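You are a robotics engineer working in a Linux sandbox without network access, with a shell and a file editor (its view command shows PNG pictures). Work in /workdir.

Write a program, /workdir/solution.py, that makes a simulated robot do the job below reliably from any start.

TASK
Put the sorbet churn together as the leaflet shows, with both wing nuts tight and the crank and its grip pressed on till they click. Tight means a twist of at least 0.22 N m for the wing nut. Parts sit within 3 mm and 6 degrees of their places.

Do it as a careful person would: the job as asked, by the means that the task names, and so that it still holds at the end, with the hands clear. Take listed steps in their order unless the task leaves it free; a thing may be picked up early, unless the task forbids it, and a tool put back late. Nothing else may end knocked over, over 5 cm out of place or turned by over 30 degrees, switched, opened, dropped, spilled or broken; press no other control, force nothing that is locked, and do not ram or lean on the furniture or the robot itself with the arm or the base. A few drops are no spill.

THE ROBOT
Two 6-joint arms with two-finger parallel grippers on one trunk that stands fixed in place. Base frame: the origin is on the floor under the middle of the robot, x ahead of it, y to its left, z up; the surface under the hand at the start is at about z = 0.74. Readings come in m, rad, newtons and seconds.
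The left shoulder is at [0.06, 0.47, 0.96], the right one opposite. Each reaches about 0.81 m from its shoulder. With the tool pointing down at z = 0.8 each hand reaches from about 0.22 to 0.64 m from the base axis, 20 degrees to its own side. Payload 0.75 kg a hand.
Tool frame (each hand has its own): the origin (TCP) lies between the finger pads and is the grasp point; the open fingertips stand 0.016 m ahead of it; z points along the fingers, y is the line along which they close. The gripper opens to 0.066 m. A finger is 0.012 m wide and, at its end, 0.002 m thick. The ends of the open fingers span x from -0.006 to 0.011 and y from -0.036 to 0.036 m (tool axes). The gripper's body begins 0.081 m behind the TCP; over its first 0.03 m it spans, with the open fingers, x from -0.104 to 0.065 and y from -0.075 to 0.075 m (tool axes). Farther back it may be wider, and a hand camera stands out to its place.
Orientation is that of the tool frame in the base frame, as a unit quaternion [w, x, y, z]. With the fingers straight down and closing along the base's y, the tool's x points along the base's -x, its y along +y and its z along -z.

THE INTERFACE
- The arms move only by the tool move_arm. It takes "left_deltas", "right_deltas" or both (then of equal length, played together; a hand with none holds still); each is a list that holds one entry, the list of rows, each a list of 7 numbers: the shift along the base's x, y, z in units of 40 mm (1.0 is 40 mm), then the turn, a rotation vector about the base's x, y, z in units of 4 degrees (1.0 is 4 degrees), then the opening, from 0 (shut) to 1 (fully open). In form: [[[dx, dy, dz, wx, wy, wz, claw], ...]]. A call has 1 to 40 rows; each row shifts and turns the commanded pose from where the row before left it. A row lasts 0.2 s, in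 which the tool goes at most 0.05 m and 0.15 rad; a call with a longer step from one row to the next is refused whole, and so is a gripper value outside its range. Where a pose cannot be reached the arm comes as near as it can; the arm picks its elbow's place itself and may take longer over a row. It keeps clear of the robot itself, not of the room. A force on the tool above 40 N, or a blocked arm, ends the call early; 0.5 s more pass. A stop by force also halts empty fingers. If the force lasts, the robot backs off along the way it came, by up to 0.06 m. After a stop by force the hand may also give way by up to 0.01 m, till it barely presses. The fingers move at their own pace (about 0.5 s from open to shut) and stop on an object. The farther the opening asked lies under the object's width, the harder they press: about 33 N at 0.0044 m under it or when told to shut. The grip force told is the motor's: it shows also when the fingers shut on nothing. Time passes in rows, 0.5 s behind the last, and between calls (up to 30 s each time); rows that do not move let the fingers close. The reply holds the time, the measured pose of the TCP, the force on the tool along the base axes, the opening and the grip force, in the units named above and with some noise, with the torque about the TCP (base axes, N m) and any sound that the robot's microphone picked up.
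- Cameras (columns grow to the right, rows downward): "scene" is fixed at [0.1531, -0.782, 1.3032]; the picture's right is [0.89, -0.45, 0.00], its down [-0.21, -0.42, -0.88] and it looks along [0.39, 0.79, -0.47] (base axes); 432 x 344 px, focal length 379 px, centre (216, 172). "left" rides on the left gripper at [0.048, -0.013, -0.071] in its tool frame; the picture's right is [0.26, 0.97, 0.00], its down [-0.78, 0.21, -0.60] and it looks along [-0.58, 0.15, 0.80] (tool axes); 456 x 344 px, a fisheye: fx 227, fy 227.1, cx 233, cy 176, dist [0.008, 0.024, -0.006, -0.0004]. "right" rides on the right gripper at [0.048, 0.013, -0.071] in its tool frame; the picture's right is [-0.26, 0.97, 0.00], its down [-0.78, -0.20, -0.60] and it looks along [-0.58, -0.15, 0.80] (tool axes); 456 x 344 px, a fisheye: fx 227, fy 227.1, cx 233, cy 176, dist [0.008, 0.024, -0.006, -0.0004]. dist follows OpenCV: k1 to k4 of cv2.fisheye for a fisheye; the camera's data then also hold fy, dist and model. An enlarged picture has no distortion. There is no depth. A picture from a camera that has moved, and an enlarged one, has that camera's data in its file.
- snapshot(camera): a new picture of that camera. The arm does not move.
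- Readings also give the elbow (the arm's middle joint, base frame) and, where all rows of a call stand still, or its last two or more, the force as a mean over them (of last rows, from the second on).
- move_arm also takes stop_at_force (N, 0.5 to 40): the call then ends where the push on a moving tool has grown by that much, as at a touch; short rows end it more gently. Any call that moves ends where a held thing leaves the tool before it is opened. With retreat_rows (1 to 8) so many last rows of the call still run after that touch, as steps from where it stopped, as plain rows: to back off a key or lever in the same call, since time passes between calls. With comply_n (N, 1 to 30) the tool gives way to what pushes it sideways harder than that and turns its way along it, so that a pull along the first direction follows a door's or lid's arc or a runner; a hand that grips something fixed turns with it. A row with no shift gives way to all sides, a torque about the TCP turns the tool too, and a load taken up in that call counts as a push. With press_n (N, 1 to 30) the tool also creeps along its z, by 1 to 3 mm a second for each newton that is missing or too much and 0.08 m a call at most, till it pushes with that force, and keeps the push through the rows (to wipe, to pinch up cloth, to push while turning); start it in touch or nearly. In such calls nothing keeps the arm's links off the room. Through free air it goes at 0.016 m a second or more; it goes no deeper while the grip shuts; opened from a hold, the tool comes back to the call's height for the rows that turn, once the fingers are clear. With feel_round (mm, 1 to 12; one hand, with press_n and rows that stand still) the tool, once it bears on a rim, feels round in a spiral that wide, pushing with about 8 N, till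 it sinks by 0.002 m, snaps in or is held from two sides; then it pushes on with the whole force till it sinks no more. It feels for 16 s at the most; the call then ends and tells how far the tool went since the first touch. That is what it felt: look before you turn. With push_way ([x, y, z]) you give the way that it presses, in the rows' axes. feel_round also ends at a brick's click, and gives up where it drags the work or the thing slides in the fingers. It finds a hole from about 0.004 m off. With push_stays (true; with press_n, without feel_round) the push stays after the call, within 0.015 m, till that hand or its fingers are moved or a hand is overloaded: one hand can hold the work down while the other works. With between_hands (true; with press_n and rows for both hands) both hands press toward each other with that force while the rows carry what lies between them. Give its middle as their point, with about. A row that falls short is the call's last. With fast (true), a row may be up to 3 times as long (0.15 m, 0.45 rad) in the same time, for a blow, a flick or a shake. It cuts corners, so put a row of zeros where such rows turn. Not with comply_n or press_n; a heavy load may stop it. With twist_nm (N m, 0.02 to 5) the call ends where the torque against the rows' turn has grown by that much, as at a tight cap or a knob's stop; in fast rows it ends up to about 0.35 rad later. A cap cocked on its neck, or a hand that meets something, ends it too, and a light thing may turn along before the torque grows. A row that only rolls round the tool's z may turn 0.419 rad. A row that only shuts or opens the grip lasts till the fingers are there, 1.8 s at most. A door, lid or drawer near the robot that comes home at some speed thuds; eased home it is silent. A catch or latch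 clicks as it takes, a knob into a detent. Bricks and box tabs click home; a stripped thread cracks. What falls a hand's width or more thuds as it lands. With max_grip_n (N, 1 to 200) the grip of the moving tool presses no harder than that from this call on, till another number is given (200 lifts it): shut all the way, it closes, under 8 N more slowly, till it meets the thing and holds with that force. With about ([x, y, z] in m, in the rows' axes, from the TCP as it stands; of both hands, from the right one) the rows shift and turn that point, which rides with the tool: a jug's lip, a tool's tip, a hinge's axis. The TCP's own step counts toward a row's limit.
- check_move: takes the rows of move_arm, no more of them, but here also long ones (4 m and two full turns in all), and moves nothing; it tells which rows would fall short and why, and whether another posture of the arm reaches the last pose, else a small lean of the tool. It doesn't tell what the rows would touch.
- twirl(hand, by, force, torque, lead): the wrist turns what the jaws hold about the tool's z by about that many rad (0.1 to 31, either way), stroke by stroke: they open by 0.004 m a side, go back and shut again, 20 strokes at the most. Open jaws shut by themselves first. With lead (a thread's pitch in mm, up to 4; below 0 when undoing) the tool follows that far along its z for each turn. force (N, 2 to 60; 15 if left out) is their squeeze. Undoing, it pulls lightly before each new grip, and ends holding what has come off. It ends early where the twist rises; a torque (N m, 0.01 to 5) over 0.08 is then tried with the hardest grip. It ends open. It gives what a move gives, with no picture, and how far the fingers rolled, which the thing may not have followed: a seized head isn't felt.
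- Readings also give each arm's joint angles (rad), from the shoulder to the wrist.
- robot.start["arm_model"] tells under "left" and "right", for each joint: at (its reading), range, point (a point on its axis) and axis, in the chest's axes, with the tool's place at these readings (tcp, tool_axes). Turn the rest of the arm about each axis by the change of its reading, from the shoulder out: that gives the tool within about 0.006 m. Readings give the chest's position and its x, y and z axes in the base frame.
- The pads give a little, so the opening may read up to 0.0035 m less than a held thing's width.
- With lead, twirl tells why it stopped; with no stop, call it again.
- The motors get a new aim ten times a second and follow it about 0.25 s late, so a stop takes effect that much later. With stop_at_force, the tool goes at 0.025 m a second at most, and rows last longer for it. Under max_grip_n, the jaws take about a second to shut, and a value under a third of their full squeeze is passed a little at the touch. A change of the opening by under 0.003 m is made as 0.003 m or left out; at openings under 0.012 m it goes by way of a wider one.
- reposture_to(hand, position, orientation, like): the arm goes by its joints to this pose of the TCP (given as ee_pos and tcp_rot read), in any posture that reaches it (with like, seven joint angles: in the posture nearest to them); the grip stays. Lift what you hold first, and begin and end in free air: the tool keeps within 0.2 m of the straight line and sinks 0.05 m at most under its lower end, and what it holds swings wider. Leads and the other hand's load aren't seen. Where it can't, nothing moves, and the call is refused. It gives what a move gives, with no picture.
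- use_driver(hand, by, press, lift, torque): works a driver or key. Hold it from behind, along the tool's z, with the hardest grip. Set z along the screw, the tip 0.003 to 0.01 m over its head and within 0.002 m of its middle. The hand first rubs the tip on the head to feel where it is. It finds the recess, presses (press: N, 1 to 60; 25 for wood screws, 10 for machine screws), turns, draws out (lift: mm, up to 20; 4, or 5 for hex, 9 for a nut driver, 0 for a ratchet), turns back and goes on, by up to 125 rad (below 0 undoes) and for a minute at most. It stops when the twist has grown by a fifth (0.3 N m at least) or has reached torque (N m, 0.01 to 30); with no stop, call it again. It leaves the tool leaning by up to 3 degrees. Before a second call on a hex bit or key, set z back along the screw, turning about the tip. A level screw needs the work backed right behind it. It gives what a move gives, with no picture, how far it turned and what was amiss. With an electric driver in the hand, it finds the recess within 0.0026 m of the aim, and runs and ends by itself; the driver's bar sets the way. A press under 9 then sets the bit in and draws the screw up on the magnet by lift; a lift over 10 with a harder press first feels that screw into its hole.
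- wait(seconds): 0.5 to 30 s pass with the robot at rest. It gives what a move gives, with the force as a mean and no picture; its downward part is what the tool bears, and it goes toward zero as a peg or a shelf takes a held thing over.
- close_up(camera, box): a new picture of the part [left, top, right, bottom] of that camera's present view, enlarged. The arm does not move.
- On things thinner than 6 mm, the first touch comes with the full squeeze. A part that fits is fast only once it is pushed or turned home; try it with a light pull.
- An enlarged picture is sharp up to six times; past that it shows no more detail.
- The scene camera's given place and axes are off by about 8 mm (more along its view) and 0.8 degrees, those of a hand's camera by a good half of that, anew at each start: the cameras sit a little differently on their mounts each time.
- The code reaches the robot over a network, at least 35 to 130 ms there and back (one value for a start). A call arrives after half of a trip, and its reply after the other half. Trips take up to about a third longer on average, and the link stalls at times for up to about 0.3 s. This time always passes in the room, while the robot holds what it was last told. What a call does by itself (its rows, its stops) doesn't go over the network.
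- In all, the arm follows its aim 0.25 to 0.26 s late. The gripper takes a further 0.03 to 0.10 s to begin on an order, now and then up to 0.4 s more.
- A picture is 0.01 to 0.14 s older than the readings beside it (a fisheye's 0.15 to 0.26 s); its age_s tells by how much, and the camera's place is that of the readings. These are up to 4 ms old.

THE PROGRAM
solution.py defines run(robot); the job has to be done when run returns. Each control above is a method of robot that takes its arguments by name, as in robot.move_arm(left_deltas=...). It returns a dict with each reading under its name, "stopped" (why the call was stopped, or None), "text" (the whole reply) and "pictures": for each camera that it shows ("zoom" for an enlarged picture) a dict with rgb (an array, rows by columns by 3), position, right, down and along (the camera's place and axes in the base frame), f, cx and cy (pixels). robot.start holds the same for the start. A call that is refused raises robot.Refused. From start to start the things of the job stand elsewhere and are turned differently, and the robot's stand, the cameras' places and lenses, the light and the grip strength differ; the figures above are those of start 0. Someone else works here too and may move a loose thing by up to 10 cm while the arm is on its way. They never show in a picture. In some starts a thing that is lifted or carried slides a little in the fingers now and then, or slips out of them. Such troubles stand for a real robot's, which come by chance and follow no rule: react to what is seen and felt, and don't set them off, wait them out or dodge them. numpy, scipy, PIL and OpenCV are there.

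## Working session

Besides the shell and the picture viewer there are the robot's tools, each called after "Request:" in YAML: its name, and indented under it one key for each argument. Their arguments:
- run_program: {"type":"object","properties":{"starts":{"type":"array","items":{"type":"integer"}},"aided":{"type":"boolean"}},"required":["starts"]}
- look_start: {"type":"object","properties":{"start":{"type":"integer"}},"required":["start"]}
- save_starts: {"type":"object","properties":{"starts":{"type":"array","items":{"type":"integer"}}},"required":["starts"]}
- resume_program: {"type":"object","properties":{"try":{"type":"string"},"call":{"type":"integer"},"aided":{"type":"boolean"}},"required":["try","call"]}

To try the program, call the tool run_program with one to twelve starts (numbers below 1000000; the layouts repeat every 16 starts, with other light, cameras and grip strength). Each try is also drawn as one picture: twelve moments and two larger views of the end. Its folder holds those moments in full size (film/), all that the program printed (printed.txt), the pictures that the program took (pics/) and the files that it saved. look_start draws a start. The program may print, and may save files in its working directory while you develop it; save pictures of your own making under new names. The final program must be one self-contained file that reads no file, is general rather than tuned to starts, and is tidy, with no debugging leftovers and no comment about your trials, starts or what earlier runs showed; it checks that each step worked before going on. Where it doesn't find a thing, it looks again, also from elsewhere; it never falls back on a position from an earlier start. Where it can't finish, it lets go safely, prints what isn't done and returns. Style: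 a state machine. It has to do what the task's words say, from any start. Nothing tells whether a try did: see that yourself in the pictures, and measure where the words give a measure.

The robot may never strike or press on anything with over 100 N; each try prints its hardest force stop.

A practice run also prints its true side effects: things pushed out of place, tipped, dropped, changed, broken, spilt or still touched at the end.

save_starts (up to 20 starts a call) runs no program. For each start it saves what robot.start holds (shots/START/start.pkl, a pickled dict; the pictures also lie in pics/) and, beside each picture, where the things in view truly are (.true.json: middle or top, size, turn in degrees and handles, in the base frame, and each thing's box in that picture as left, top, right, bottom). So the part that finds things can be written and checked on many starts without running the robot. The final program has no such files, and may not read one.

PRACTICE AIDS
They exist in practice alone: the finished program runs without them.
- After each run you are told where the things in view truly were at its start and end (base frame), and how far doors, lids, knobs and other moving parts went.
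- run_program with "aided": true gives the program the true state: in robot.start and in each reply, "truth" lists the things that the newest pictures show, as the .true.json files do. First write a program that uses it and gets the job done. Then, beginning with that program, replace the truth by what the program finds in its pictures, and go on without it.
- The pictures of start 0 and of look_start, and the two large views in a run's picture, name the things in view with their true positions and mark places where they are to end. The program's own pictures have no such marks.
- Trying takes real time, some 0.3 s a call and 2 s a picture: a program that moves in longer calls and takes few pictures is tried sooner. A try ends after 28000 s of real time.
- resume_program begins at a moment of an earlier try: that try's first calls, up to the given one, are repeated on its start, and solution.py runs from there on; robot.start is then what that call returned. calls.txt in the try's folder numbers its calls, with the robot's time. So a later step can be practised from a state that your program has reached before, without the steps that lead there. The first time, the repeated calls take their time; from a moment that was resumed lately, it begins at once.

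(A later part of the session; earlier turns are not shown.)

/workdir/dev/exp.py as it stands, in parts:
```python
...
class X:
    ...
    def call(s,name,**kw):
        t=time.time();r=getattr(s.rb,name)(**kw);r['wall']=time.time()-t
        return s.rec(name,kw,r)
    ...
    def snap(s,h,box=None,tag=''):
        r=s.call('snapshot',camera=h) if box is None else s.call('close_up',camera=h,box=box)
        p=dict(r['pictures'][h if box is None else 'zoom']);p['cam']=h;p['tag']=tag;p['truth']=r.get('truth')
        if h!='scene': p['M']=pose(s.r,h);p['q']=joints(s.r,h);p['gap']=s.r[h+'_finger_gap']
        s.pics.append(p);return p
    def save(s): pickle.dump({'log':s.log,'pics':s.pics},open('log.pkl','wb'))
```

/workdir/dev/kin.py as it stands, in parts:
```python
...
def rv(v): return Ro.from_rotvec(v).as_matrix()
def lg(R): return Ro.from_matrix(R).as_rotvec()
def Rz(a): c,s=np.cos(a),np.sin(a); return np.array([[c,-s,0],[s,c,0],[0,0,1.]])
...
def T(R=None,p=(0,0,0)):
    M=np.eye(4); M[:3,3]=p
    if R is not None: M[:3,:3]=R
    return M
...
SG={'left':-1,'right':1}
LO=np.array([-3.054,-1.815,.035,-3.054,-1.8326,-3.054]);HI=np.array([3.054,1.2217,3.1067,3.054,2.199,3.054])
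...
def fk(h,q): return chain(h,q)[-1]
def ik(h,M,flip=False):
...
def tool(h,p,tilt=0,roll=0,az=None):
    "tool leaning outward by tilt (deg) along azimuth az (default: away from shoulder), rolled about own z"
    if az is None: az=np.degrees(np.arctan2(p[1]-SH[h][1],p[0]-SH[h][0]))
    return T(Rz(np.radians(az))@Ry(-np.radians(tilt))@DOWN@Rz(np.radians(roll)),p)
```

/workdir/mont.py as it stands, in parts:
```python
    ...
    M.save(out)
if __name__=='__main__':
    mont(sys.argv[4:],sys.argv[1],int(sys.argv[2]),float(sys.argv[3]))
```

```bash
cd /workdir; ls runs; cat runs/004*/printed.txt; ls runs/004*/ runs/004*/pics | head -30
```

```text
002_start1
003_start0
004_start0
/workdir/runs/004_start0 ['Refused', 'start']
clock: 1.6
left_ee_pos: [0.3202, 0.1491, 1.0396]
left_tcp_rot: [-0.005, 0.002, 1.0, 0.006]
left_wrist_force: [-0.1, -0.1, 0.8]
left_wrist_torque: [0.08, 0.03, 0.01]
left_finger_gap: 0.066
left_gripper_force: 0.0
left_joint angles: [0.888, 0.194, 0.0, 1.388, 0.002, 1.576, 0.885]
left_elbow: [0.1332, 0.3799, 1.2431]
right_ee_pos: [0.351, -0.2992, 1.0497]
right_tcp_rot: [-0.009, -0.261, 0.965, 0.002]
right_wrist_force: [9.8, 6.0, 2.8]
right_wrist_torque: [-0.24, 0.17, -0.02]
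right_finger_gap: 0.066
right_gripper_force: 0.1
right_joint angles: [0.525, -0.061, 0.0, 1.677, 0.009, 1.541, -0.002]
right_elbow: [0.0959, -0.449, 1.2631]
right joints allow a turn about the tool's z of: [2.967, -2.967]
chest position: [-0.0, -0.0, 0.9599]
chest axes: [[1.0, 0.0, 0.0], [0.0, 1.0, 0.0], [0.0, 0.0, 1.0]] [] 1.4482684135437012 ['stopped', 'text', 'clock', 'left_ee_pos', 'left_tcp_rot', 'left_wrist_force', 'left_wrist_torque', 'left_finger_gap', 'left_gripper_force', 'left_joint angles', 'left_elbow', 'right_ee_pos', 'right_tcp_rot', 'right_wrist_force', 'right_wrist_torque', 'right_finger_gap', 'right_gripper_force', 'right_joint angles', 'right_elbow', "right joints allow a turn about the tool's z of", 'chest position', 'chest axes', 'pictures', 'wall']
[ 1.   0.8 -0.3 -0.   1.1 -0.1]
hold [ 0.8  0.9 -0.4  0.1  1.1 -0.1] 2.3
hold [ 0.7  0.8 -0.5  0.1  1.1 -0.1] 3.1
[ 0.6  0.8 -0.5  0.1  1.1 -0.1] clock: 4.7
left_ee_pos: [0.3202, 0.1491, 1.0396]
left_tcp_rot: [-0.005, 0.002, 1.0, 0.006]
left_wris
0 1 [ 0.   0.1 -0.2  0.1  1.1 -0.1] [3.9, 2.5, 0.7] 5.4
0 1 [-1.   0.  -0.2  0.1  1.1 -0.1] [1.0, 1.2, -0.6] 6.2
0 1 [-1.5 -0.5 -0.4  0.1  1.  -0.1] [-2.4, -0.2, -4.2] 7.0
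0 1 [-2.  -0.7  0.4  0.1  0.9  0. ] [-4.1, -2.0, -3.5] 7.7
0 1 [-2.  -1.4  0.8  0.3  0.8  0. ] [-6.0, -3.4, -4.2] 8.5
0 1 [-2.6 -1.3  1.3  0.3  0.8  0. ] [-7.4, -3.4, -3.1] 9.3
0 -1 [-1.7 -1.4  1.6  0.3  0.8  0. ] [-4.2, -2.2, -2.7] 10.0
0 -1 [-0.7 -1.4  1.7  0.3  0.8  0. ] [-4.1, -2.8, -3.8] 10.8
0 -1 [ 0.3 -1.3  1.7  0.3  0.8  0. ] [1.6, 2.1, 2.1] 11.7
0 -1 [ 1.3 -1.3  1.6  0.3  0.8  0. ] [4.9, 2.8, 3.2] 12.5
0 -1 [ 2.  -0.3  1.1  0.3  0.8  0. ] [6.1, 2.5, 5.1] 13.2
0 -1 [ 2.1 -0.7  0.3  0.2  0.9 -0.1] [7.8, 4.2, 3.7] 14.0
1 1 [ 1.8 -1.   0.4  0.2  0.9 -0.1] [7.0, 3.5, 1.6] 14.8
1 1 [ 1.2 -1.3  0.3  0.2  0.9 -0.1] [6.3, 3.2, 1.9] 15.5
1 1 [ 0.5 -0.7  0.3  0.2  0.9 -0.1] [3.1, 1.5, 0.5] 16.3
1 1 [ 0.2 -1.2  0.3  0.2  0.9 -0.1] [1.1, -0.1, -1.1] 17.1
1 1 [-0.3 -1.2  0.5  0.2  0.9  0. ] [-2.7, -1.3, -2.5] 17.8
1 1 [-0.2 -2.1  0.6  0.3  0.8  0. ] [-3.4, -2.1, -3.1] 18.6
1 -1 [-0.2 -1.1  0.7  0.3  0.8  0. ] [-2.0, -2.3, -2.2] 19.3
1 -1 [-0.2 -0.1  0.7  0.3  0.8  0. ] [2.2, 2.1, 1.8] 20.1
1 -1 [0.  0.6 0.7 0.3 0.8 0. ] [3.2, 1.7, 1.6] 20.9
1 -1 [ 0.4  0.7  0.7  0.3  0.8 -0.1] [6.4, 5.4, 3.4] 21.6
1 -1 [ 0.9  1.   0.7  0.3  0.8 -0.1] [7.0, 4.4, 4.1] 22.4
1 -1 [ 0.3  1.2  0.2  0.2  0.9 -0.1] [6.6, 4.6, 4.1] 23.2
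2 1 [ 0.8  0.4 -1.   0.2  0.9 -0.1] [4.2, 2.5, -0.9] 23.9
2 1 [ 0.6  0.3 -1.9  0.2  1.  -0.1] [1.5, 1.2, -3.4] 24.7
2 1 [ 0.2  0.2 -2.8  0.1  1.2 -0.1] [0.4, 0.2, -5.8] 25.5
2 1 [-0.1 -0.1 -3.2  0.1  1.2 -0.1] [-0.6, 0.5, -5.6] 26.2
2 1 [ 0.2 -0.1 -3.   0.2  1.1 -0.1] [-0.9, -0.3, -6.7] 27.0
2 1 [ 0.2 -0.2 -2.9  0.1  1.2 -0.1] [-1.0, -0.1, -4.6] 27.7
2 -1 [ 0.3 -0.2 -1.7  0.2  1.1 -0.1] [1.4, 1.7, -2.0] 28.5
2 -1 [ 0.3 -0.2 -0.6  0.2  1.1 -0.1] [3.5, 3.1, 0.0] 29.2
2 -1 [ 0.5 -0.1  0.4  0.2  1.  -0.1] [5.8, 2.6, 2.9] 30.0
2 -1 [ 1.   0.2  0.5  0.2  0.9 -0.1] [6.8, 4.5, 4.2] 30.8
2 -1 [ 1.   0.1  1.4  0.2  0.9 -0.1] [7.7, 5.0, 4.5] 31.5
2 -1 [ 0.8  0.   1.4  0.2  0.9 -0.1] [6.0, 4.2, 4.5] 32.3
(0.45, -0.3, 1.05) [-1.6  0.7 -0.1  0.6  0.6  0.3] [-9.9, -3.5, -5.5] 33.6 1.7876708507537842
(0.35, -0.3, 1.05) [ 2.   0.2 -0.1  0.2  0.9 -0.1] [8.7, 5.1, 3.9] 35.0 1.7793025970458984
(0.35, -0.3, 0.98) [ 0.1 -0.8  5.7  0.7  0.1 -0.2] [-0.2, 1.1, 4.2] 36.2 1.2201416492462158
(0.35, -0.3, 1.05) [-0.6 -0.7 -5.6  0.   1.2  0. ] [2.0, 1.1, -5.4] 37.3 1.047591209411621
(0.35, -0.15, 1.05) [-0.6 -1.2 -0.2  0.5  0.7 -0. ] [-7.7, -9.4, -6.1] 38.9 1.8721880912780762
(0.35, -0.3, 1.05) [ 1.5  1.2 -0.7  0.5  1.   0. ] [9.5, 5.5, 4.0] 40.5 1.3507542610168457
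['stopped', 'text', 'taken', 'pictures', 'wall'] taken 1.426313877105713
['stopped', 'text', '7.49 times; it has an f, cx and cy of its own', 'pictures', 'wall'] 7.49 times; it has an f, cx and cy of its own 1.0151073932647705
['stopped', 'text', 'right hand would fall short', 'pictures', 'wall'] right hand would fall short: row 1 (row 1: the arm is stretched; short by 0.187 m and 0.0 rad; no clear posture reaches the last pose from here) 0.2896728515625
runs/004_start0/:
calls.txt
film
film.png
log.pkl
pics
printed.txt
solution.py

runs/004_start0/pics:
000_left.json
000_left.png
000_right.json
000_right.png
000_scene.json
000_scene.png
054_right.json
054_right.png
055_zoom.json
055_zoom.png
```

```bash
cd /workdir; cat >> dev/exp.py <<'E'
    def goq(s,h,q1,g=None,v=.045,w=.14,hold=1,**kw):
        if g is not None: s.grip[h]=g
        q0=ik(h,s.cmd[h]);n=1
        while True:
            Ms=[s.cmd[h]]+[fk(h,q0+(q1-q0)*k/n) for k in range(1,n+1)]
            d=[(B[:3,3]-A[:3,3],lg(B[:3,:3]@A[:3,:3].T)) for A,B in zip(Ms,Ms[1:])]
            if all(np.linalg.norm(a)<v and np.linalg.norm(b)<w for a,b in d): break
            n+=1
        rows=[list(a/.04)+list(np.degrees(b)/4)+[s.grip[h]] for a,b in d]+[[0]*6+[s.grip[h]]]*hold
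        s.cmd[h]=Ms[-1]
        for i in range(0,len(rows),40): r=s.call('move_arm',**{h+'_deltas':[rows[i:i+40]]},**kw)
        return r
def fish(p,P):
    C=(np.atleast_2d(P)-p['position'])@np.array([p['right'],p['down'],p['along']]).T
    r=np.hypot(C[:,0],C[:,1])+1e-12;t=np.arctan2(r,C[:,2]);k=p['dist']
    td=t*(1+k[0]*t**2+k[1]*t**4+k[2]*t**6+k[3]*t**8)
    return np.c_[p['cx']+p['f']*td*C[:,0]/r,p['cy']+p['fy']*td*C[:,1]/r]
def okq(q,m=.1): return q is not None and np.all(q>LO+m) and np.all(q<HI-m) and q[2]>.5 and q[4]>.3
E
cat > solution.py <<'E'
import sys,os,json
sys.path.insert(0,'/workdir/dev')
from exp import *
np.set_printoptions(precision=3,suppress=True,linewidth=200)
def run(robot):
    x=X(robot);rng=np.random.default_rng(1)
    things={}
    for t in robot.start['truth']: things[t['name']+str(t['centre'])]=t
    x.goq('left',ik('left',tool('left',(.25,.5,1.15))))
    for h in ('right','left'):
        s=SG[h];seen={k:0 for k in things}
        for i in range(16 if h=='right' else 12):
            while True:
                p=(rng.uniform(.28,.62),-s*rng.uniform(-.05,.45),rng.uniform(.99,1.12))
                M=tool(h,p,rng.uniform(-15,45),rng.uniform(-130,130))
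                q=ik(h,M)
                if not okq(q): continue
                C=M@T(None,(.048,.013*s,-.071));al=M[:3,:3]@np.array([-.58,-.15*s,.8])
                hit=C[:3,3]+al*(.76-C[2,3])/al[2]
                if al[2]<-.5 and .38<hit[0]<.7 and abs(hit[1])<.42: break
            x.goq(h,q,g=float(i%2),hold=2)
            pic=x.snap(h,tag=f'{h}{i}')
            c=[]
            for k,t in things.items():
                uv=fish(pic,t['centre'])[0];d=np.linalg.norm(t['centre']-pic['position'])
                rad=227*(max(t['size'])*.6/d)+16
                if rad<uv[0]<456-rad and rad*.7<uv[1]<(260 if i%2 and abs(uv[0]-233)<60 else 190) and abs(uv[0]-233)<150: c.append((seen[k]+d*3,k,uv,rad))
            c.sort(key=lambda a:a[0])
            for _,k,uv,rad in c[:3]:
                seen[k]+=1
                x.snap(h,[int(max(0,uv[0]-rad)),int(max(0,uv[1]-rad)),int(min(456,uv[0]+rad)),int(min(344,uv[1]+rad))],tag=f'{h}{i} '+k)
        x.goq(h,ik(h,tool(h,(.25,-s*.5,1.15))))
    x.snap('scene')
    x.save()
E
```

```text
(no output)
```

Request:
run_program:
  starts: [0]
  aided: true

```text
start 0: the program ran to its end; ended at 122 s after 140 calls; force stops 0; side effects: none; picture: runs/005_start0/film.png
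truly, at the start (base frame, m): churn tub middle [0.607, 0.059, 0.839], turned -90.0 degrees; churn can middle [0.417, -0.118, 0.804], turned -3.0 degrees; cold pack middle [0.686, -0.181, 0.814], turned 107.0 degrees; cold pack middle [0.411, 0.018, 0.814], turned -108.0 degrees; cold pack middle [0.439, -0.211, 0.814], turned 5.0 degrees; cold pack middle [0.42, 0.164, 0.814], turned -138.0 degrees; dasher middle [0.588, 0.401, 0.747], turned -90.0 degrees; can lid middle [0.563, -0.135, 0.755], turned -84.0 degrees; churn bridge middle [0.532, 0.281, 0.749], turned -178.0 degrees; brass bush middle [0.583, -0.392, 0.751], turned -132.0 degrees; wing nut middle [0.672, -0.357, 0.751], turned -75.0 degrees; wing nut middle [0.379, -0.322, 0.751], turned 75.0 degrees; crank middle [0.584, -0.261, 0.751], turned -126.0 degrees; crank grip middle [0.472, -0.304, 0.754], turned -129.0 degrees
truly, at the end (base frame, m): churn tub middle [0.607, 0.059, 0.839], turned -90.0 degrees; churn can middle [0.417, -0.118, 0.804], turned -3.0 degrees; cold pack middle [0.686, -0.181, 0.814], turned 107.0 degrees; cold pack middle [0.411, 0.018, 0.814], turned -108.0 degrees; cold pack middle [0.439, -0.211, 0.814], turned 5.0 degrees; cold pack middle [0.42, 0.164, 0.814], turned -138.0 degrees; dasher middle [0.588, 0.401, 0.747], turned -90.0 degrees; can lid middle [0.563, -0.135, 0.755], turned -84.0 degrees; churn bridge middle [0.532, 0.281, 0.749], turned -178.0 degrees; brass bush middle [0.583, -0.392, 0.751], turned -132.0 degrees; wing nut middle [0.672, -0.357, 0.751], turned -75.0 degrees; wing nut middle [0.379, -0.322, 0.751], turned 75.0 degrees; crank middle [0.584, -0.261, 0.751], turned -126.0 degrees; crank grip middle [0.472, -0.304, 0.754], turned -129.0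 degrees
```

```bash
cd /workdir; cat > dev/show.py <<'E'
import sys,pickle,cv2,numpy as np
def sheet(ims,out,cols=4,size=None,labels=None):
    if size: ims=[cv2.resize(i,None,fx=size/max(i.shape[:2]),fy=size/max(i.shape[:2]),interpolation=cv2.INTER_AREA if size<max(i.shape[:2]) else cv2.INTER_CUBIC) for i in ims]
    w=max(i.shape[1] for i in ims);h=max(i.shape[0] for i in ims)
    M=np.zeros((h*((len(ims)+cols-1)//cols),w*min(cols,len(ims)),3),np.uint8)
    for k,i in enumerate(ims):
        y,x=k//cols*h,k%cols*w;M[y:y+i.shape[0],x:x+i.shape[1]]=i
        if labels: cv2.putText(M,str(labels[k]),(x+3,y+13),0,.45,(255,0,255),1,cv2.LINE_AA)
    cv2.imwrite(out,M[...,::-1])
if __name__=='__main__':
    P=pickle.load(open(sys.argv[1],'rb'))['pics']
    ix=[int(a) for a in sys.argv[4].split(',')] if sys.argv[4][0].isdigit() else [i for i,p in enumerate(P) if any(k in p['tag'] for k in sys.argv[4].split(','))]
    sheet([P[i]['rgb'] for i in ix],'/workdir/v/a.png',int(sys.argv[2]),int(sys.argv[3]),[f"{i} {P[i]['tag'][:24]}" for i in ix])
E
python3 -c "
import pickle
P=pickle.load(open('runs/005_start0/log.pkl','rb'))['pics']
print(' | '.join(f\"{i} {p['tag'].split('[')[0]}\" for i,p in enumerate(P)))"
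python3 dev/show.py runs/005_start0/log.pkl 5 300 tub,lid,bush,crank
```

```text
0 right0 | 1 right0 cold pack | 2 right0 crank grip | 3 right0 wing nut | 4 right1 | 5 right1 cold pack | 6 right1 can lid | 7 right1 crank | 8 right2 | 9 right2 cold pack | 10 right2 churn tub | 11 right3 | 12 right3 churn can | 13 right3 wing nut | 14 right3 cold pack | 15 right4 | 16 right4 cold pack | 17 right4 brass bush | 18 right4 churn bridge | 19 right5 | 20 right5 cold pack | 21 right5 wing nut | 22 right5 crank grip | 23 right6 | 24 right6 brass bush | 25 right6 crank | 26 right6 wing nut | 27 right7 | 28 right7 churn can | 29 right7 can lid | 30 right7 cold pack | 31 right8 | 32 right8 churn tub | 33 right8 can lid | 34 right9 | 35 right9 cold pack | 36 right9 crank | 37 right9 churn tub | 38 right10 | 39 right10 cold pack | 40 right10 crank grip | 41 right10 brass bush | 42 right11 | 43 right11 churn can | 44 right11 cold pack | 45 right11 wing nut | 46 right12 | 47 right12 wing nut | 48 right12 wing nut | 49 right12 crank grip | 50 right13 | 51 right13 cold pack | 52 right13 churn can | 53 right13 can lid | 54 right14 | 55 right14 cold pack | 56 right14 crank | 57 right14 wing nut | 58 right15 | 59 right15 cold pack | 60 right15 cold pack | 61 right15 brass bush | 62 left0 | 63 left0 cold pack | 64 left0 cold pack | 65 left0 churn tub | 66 left1 | 67 left1 churn bridge | 68 left1 dasher | 69 left1 cold pack | 70 left2 | 71 left2 cold pack | 72 left2 churn bridge | 73 left2 dasher | 74 left3 | 75 left3 churn can | 76 left3 can lid | 77 left3 cold pack | 78 left4 | 79 left4 cold pack | 80 left4 churn bridge | 81 left5 | 82 left5 cold pack | 83 left5 dasher | 84 left5 cold pack | 85 left6 | 86 left6 churn bridge | 87 left6 dasher | 88 left6 cold pack | 89 left7 | 90 left7 crank |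 91 left7 churn can | 92 left7 churn tub | 93 left8 | 94 left8 churn tub | 95 left8 cold pack | 96 left9 | 97 left9 cold pack | 98 left9 crank grip | 99 left9 wing nut | 100 left10 | 101 left10 dasher | 102 left10 churn bridge | 103 left10 cold pack | 104 left11 | 105 left11 can lid | 106 left11 cold pack | 107 left11 churn can | 108 
```

View /workdir/v/a.png

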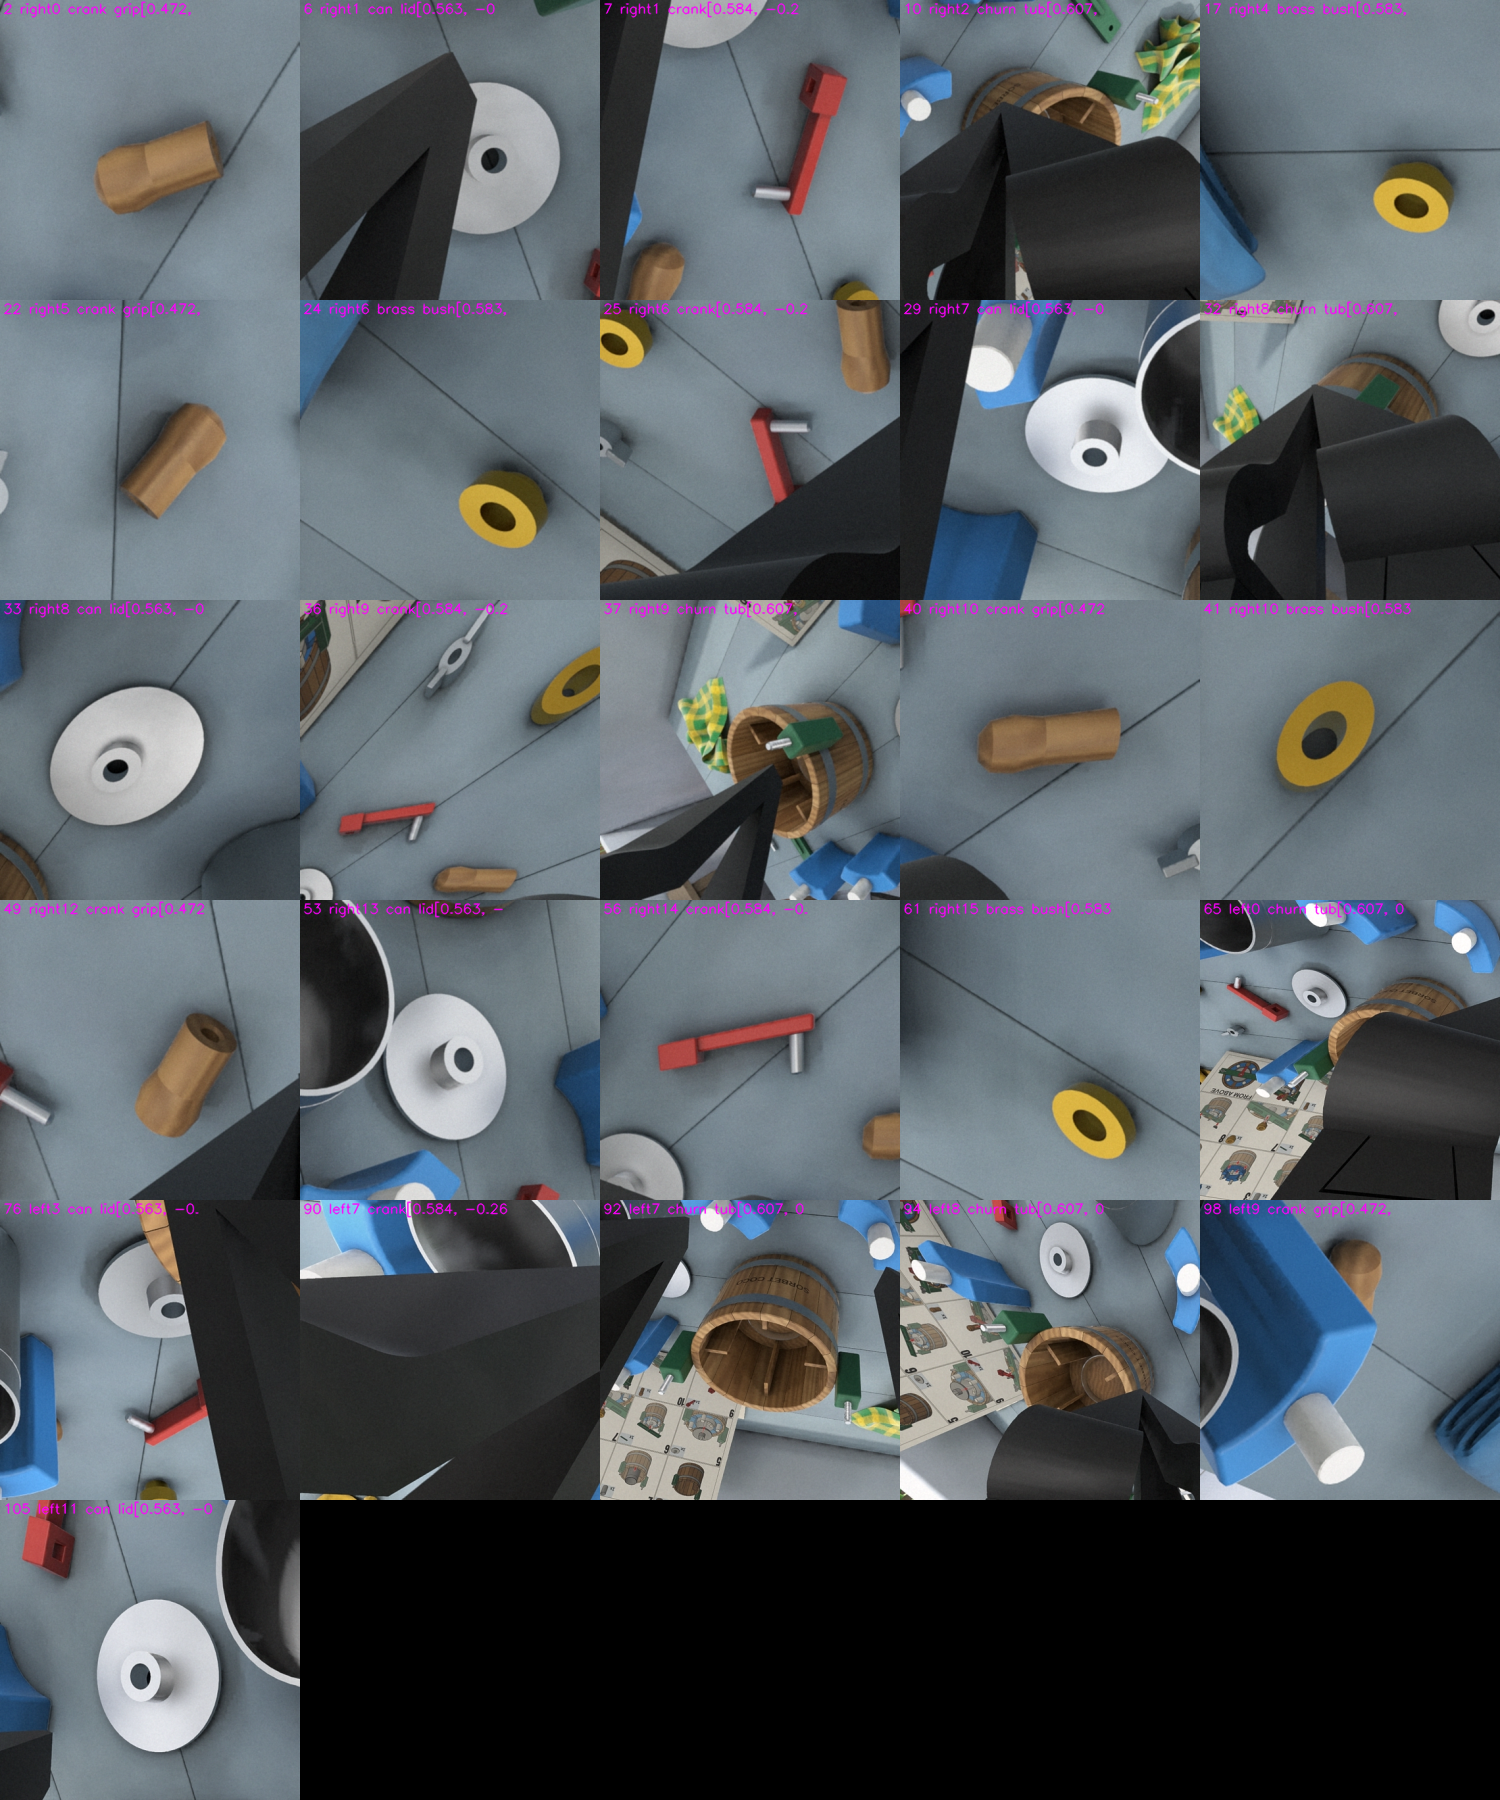

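```bash
cd /workdir; python3 dev/show.py runs/005_start0/log.pkl 4 400 68,73,83,87,101,67,80,12,43,47,48,21,14,63,0,4
```

```text
(no output)
```

View /workdir/v/a.png

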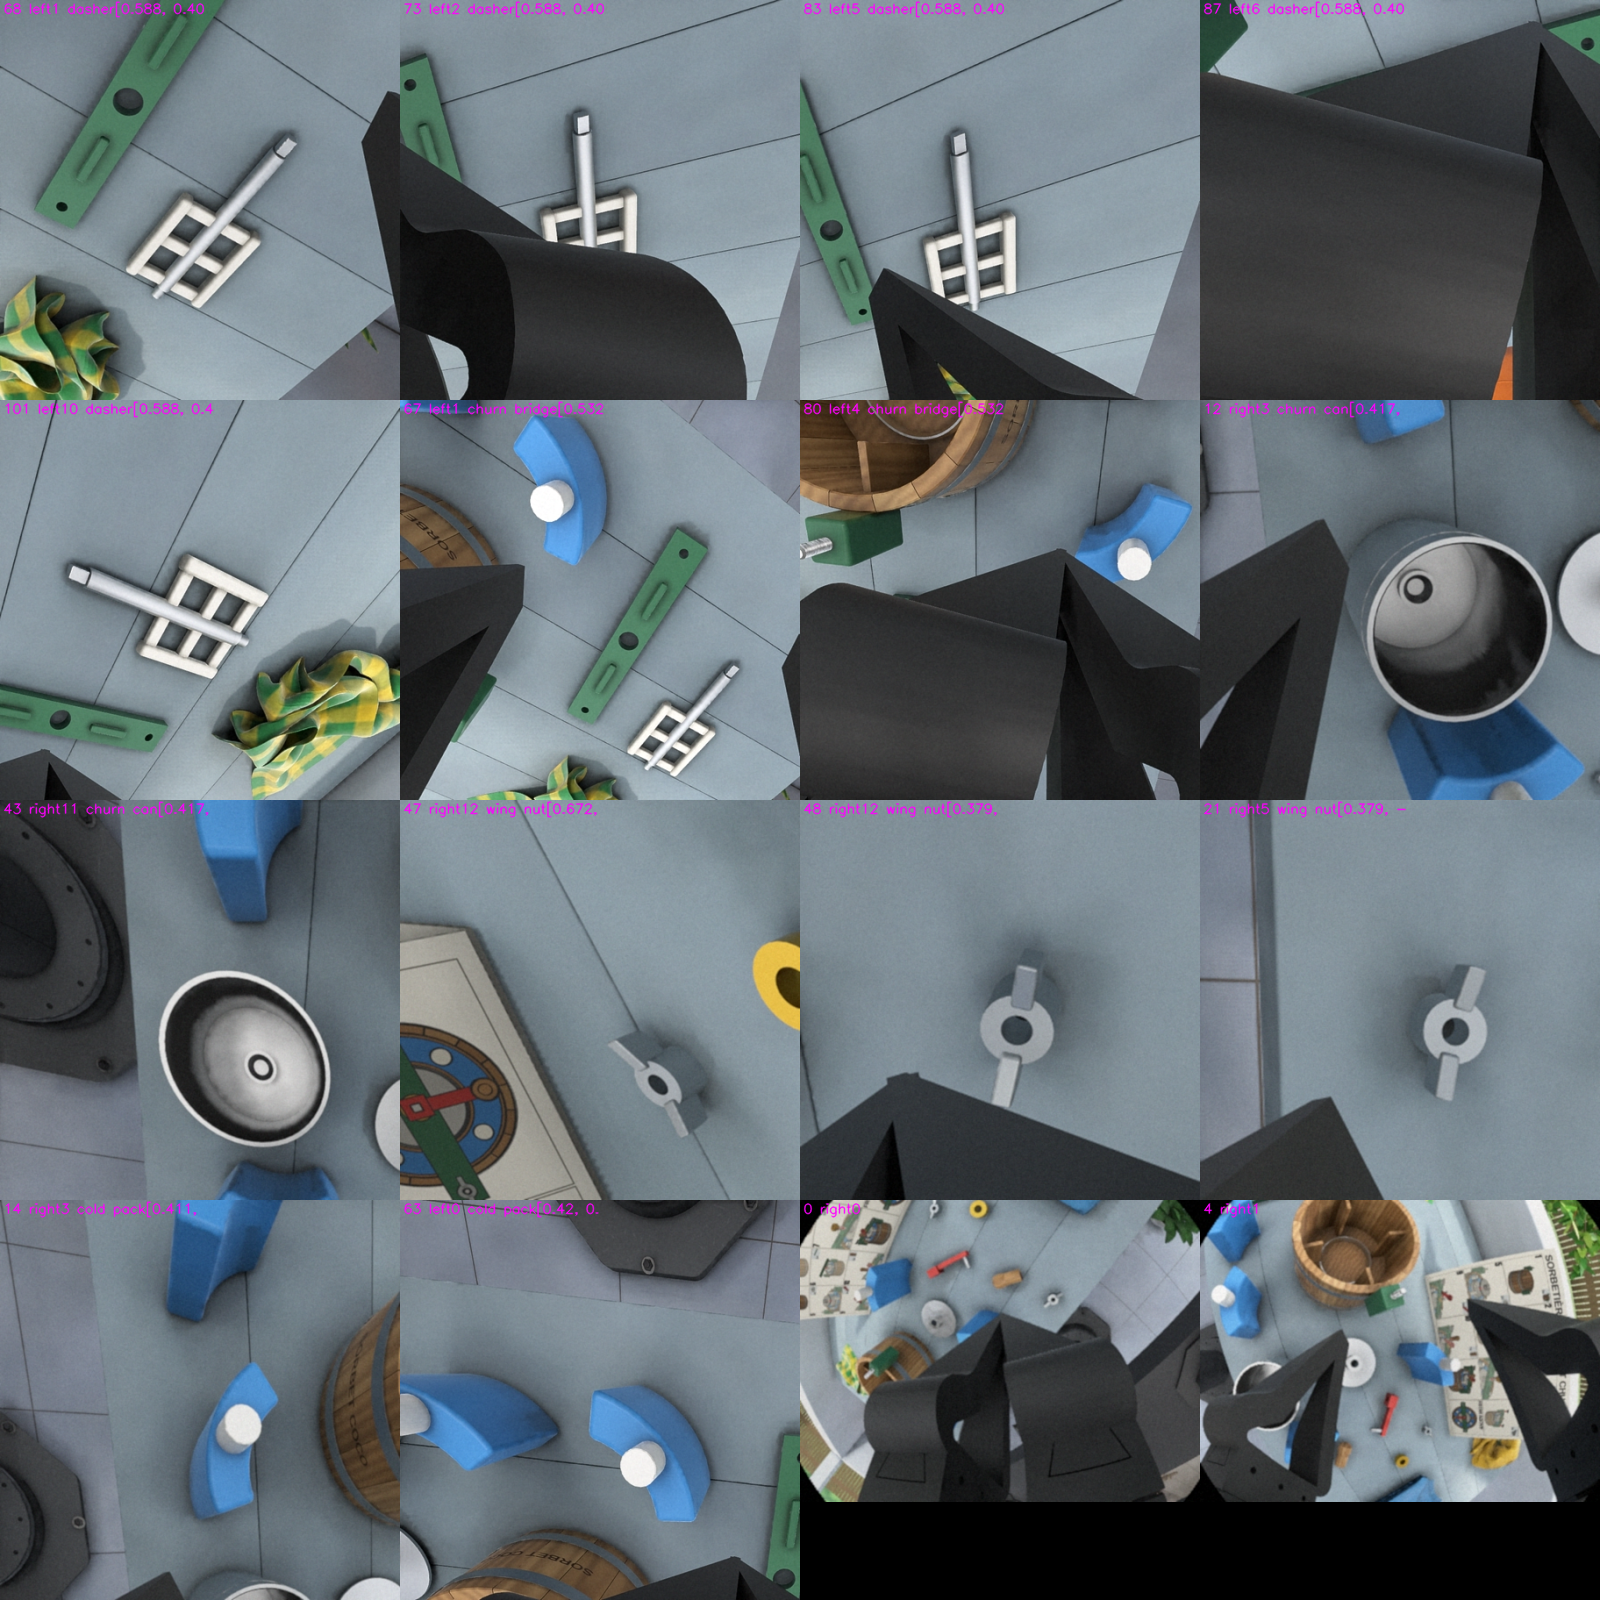

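```bash
cd /workdir
python3 - <<'E'
import sys;sys.path.insert(0,'dev')
from exp import *
from scipy.optimize import least_squares
np.set_printoptions(precision=1,suppress=True,linewidth=200)
P=pickle.load(open('runs/005_start0/log.pkl','rb'))['pics']
print(P[0]['truth'][0]);print(P[1]['truth'])
def pts(t):
    a=np.linspace(0,6.283,36);c=np.array(t['centre']);s=np.array(t['size'])
    circ=lambda r,z:np.c_[r*np.cos(a)+c[0],r*np.sin(a)+c[1],0*a+z]
    if t['name']=='churn can': return np.r_[circ(.045,.74),circ(.045,.868)]
    if t['name']=='can lid': return np.r_[circ(.047,.746),circ(.013,.77)]
    if t['name']=='brass bush': return np.r_[circ(.015,.75),circ(.015,.762),circ(.01,.74)]
    if t['name']=='churn bridge': return np.array([[i*.128,j*.018,k] for i in(-1,1) for j in(-1,1) for k in(-.009,.003)])@Rz(np.radians(t['yaw'])).T+c
    if t['name'] in('wing nut','crank grip'): return c[None]
for p in P:
    if 'dist' not in p: continue
    L=[(pts(t),np.array(t['box'])) for t in p['truth'] if pts(t) is not None and t['box'][0]>1 and t['box'][1]>1 and t['box'][2]<454 and t['box'][3]<342]
    if len(L)<3: continue
    def f(x):
        q=dict(p);R=rv(x[3:]);q['position']=p['position']+x[:3]
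        for k in('right','down','along'): q[k]=R@p[k]
        o=[]
        for X,b in L:
            u=fish(q,X)
            o+=list(np.r_[u.min(0),u.max(0)]-b) if len(X)>1 else list(u[0]-(b[:2]+b[2:])/2)
        return np.r_[o,x[:3]/.02]
    r=least_squares(f,np.zeros(6),loss='soft_l1')
    a=np.degrees(p['q'][0]*SG[p['cam']]);Rr=Rz(np.radians(a)).T
    print(p['tag'],len(L),'q',np.degrees(p['q']).round(),'dp',Rr@r.x[:3]*1e3,'dr',Rr@np.degrees(r.x[3:]),'rms %.1f'%np.median(abs(r.fun)))
E
```

```text
{'name': 'churn tub', 'centre': [0.607, 0.059, 0.839], 'size': [0.252, 0.194, 0.198], 'yaw': -90.0, 'tilt': 0, 'foot_top_z': [0.74, 0.938]}
[{'name': 'churn tub', 'centre': [0.607, 0.059, 0.839], 'size': [0.252, 0.194, 0.198], 'yaw': -90.0, 'tilt': 0, 'foot_top_z': [0.74, 0.938]}, {'name': 'churn can', 'centre': [0.417, -0.118, 0.804], 'size': [0.09, 0.09, 0.128], 'yaw': -3.0, 'tilt': 0, 'foot_top_z': [0.74, 0.868]}, {'name': 'cold pack', 'centre': [0.686, -0.181, 0.814], 'size': [0.099, 0.037, 0.148], 'yaw': 107.0, 'tilt': 0, 'foot_top_z': [0.74, 0.888]}, {'name': 'cold pack', 'centre': [0.411, 0.018, 0.814], 'size': [0.099, 0.037, 0.148], 'yaw': -108.0, 'tilt': 0, 'foot_top_z': [0.74, 0.888]}, {'name': 'cold pack', 'centre': [0.439, -0.211, 0.814], 'size': [0.099, 0.037, 0.148], 'yaw': 5.0, 'tilt': 0, 'foot_top_z': [0.74, 0.888]}, {'name': 'cold pack', 'centre': [0.42, 0.164, 0.814], 'size': [0.099, 0.037, 0.148], 'yaw': -138.0, 'tilt': 0, 'foot_top_z': [0.74, 0.888]}, {'name': 'dasher', 'centre': [0.588, 0.401, 0.747], 'size': [0.079, 0.014, 0.198], 'yaw': -90.0, 'tilt': 90, 'foot_top_z': [0.74, 0.754]}, {'name': 'can lid', 'centre': [0.563, -0.135, 0.755], 'size': [0.094, 0.094, 0.03], 'yaw': -84.0, 'tilt': 0, 'foot_top_z': [0.74, 0.77]}, {'name': 'churn bridge', 'centre':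 [0.532, 0.281, 0.749], 'size': [0.256, 0.036, 0.018], 'yaw': -178.0, 'tilt': 0, 'foot_top_z': [0.74, 0.758]}, {'name': 'brass bush', 'centre': [0.583, -0.392, 0.751], 'size': [0.032, 0.03, 0.022], 'yaw': -132.0, 'tilt': 0, 'foot_top_z': [0.74, 0.762]}, {'name': 'wing nut', 'centre': [0.672, -0.357, 0.751], 'size': [0.042, 0.02, 0.022], 'yaw': -75.0, 'tilt': 0, 'foot_top_z': [0.74, 0.762]}, {'name': 'wing nut', 'centre': [0.379, -0.322, 0.751], 'size': [0.042, 0.02, 0.022], 'yaw': 75.0, 'tilt': 0, 'foot_top_z': [0.74, 0.762]}, {'name': 'crank', 'centre': [0.584, -0.261, 0.751], 'size': [0.026, 0.095, 0.036], 'yaw': -126.0, 'tilt': 90, 'foot_top_z': [0.735, 0.768]}, {'name': 'crank grip', 'centre': [0.472, -0.304, 0.754], 'size': [0.029, 0.029, 0.055], 'yaw': -129.0, 'tilt': 86, 'foot_top_z': [0.737, 0.77]}, {'name': 'folded blue t-shirt', 'centre': [0.531, -0.555, 0.771], 'size': [0.189, 0.229, 0.021], 'yaw': -89.0, 'tilt': 0, 'foot_top_z': [0.761, 0.782]}, {'name': 'folded blue t-shirt', 'centre': [0.53, -0.563, 0.75], 'size': [0.189, 0.229, 0.021], 'yaw': -91.0, 'tilt': 0, 'foot_top_z': [0.738, 0.762]}]Traceback (most recent call last):
  File "<stdin>", line 17, in <module>
KeyError: 'box'
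```

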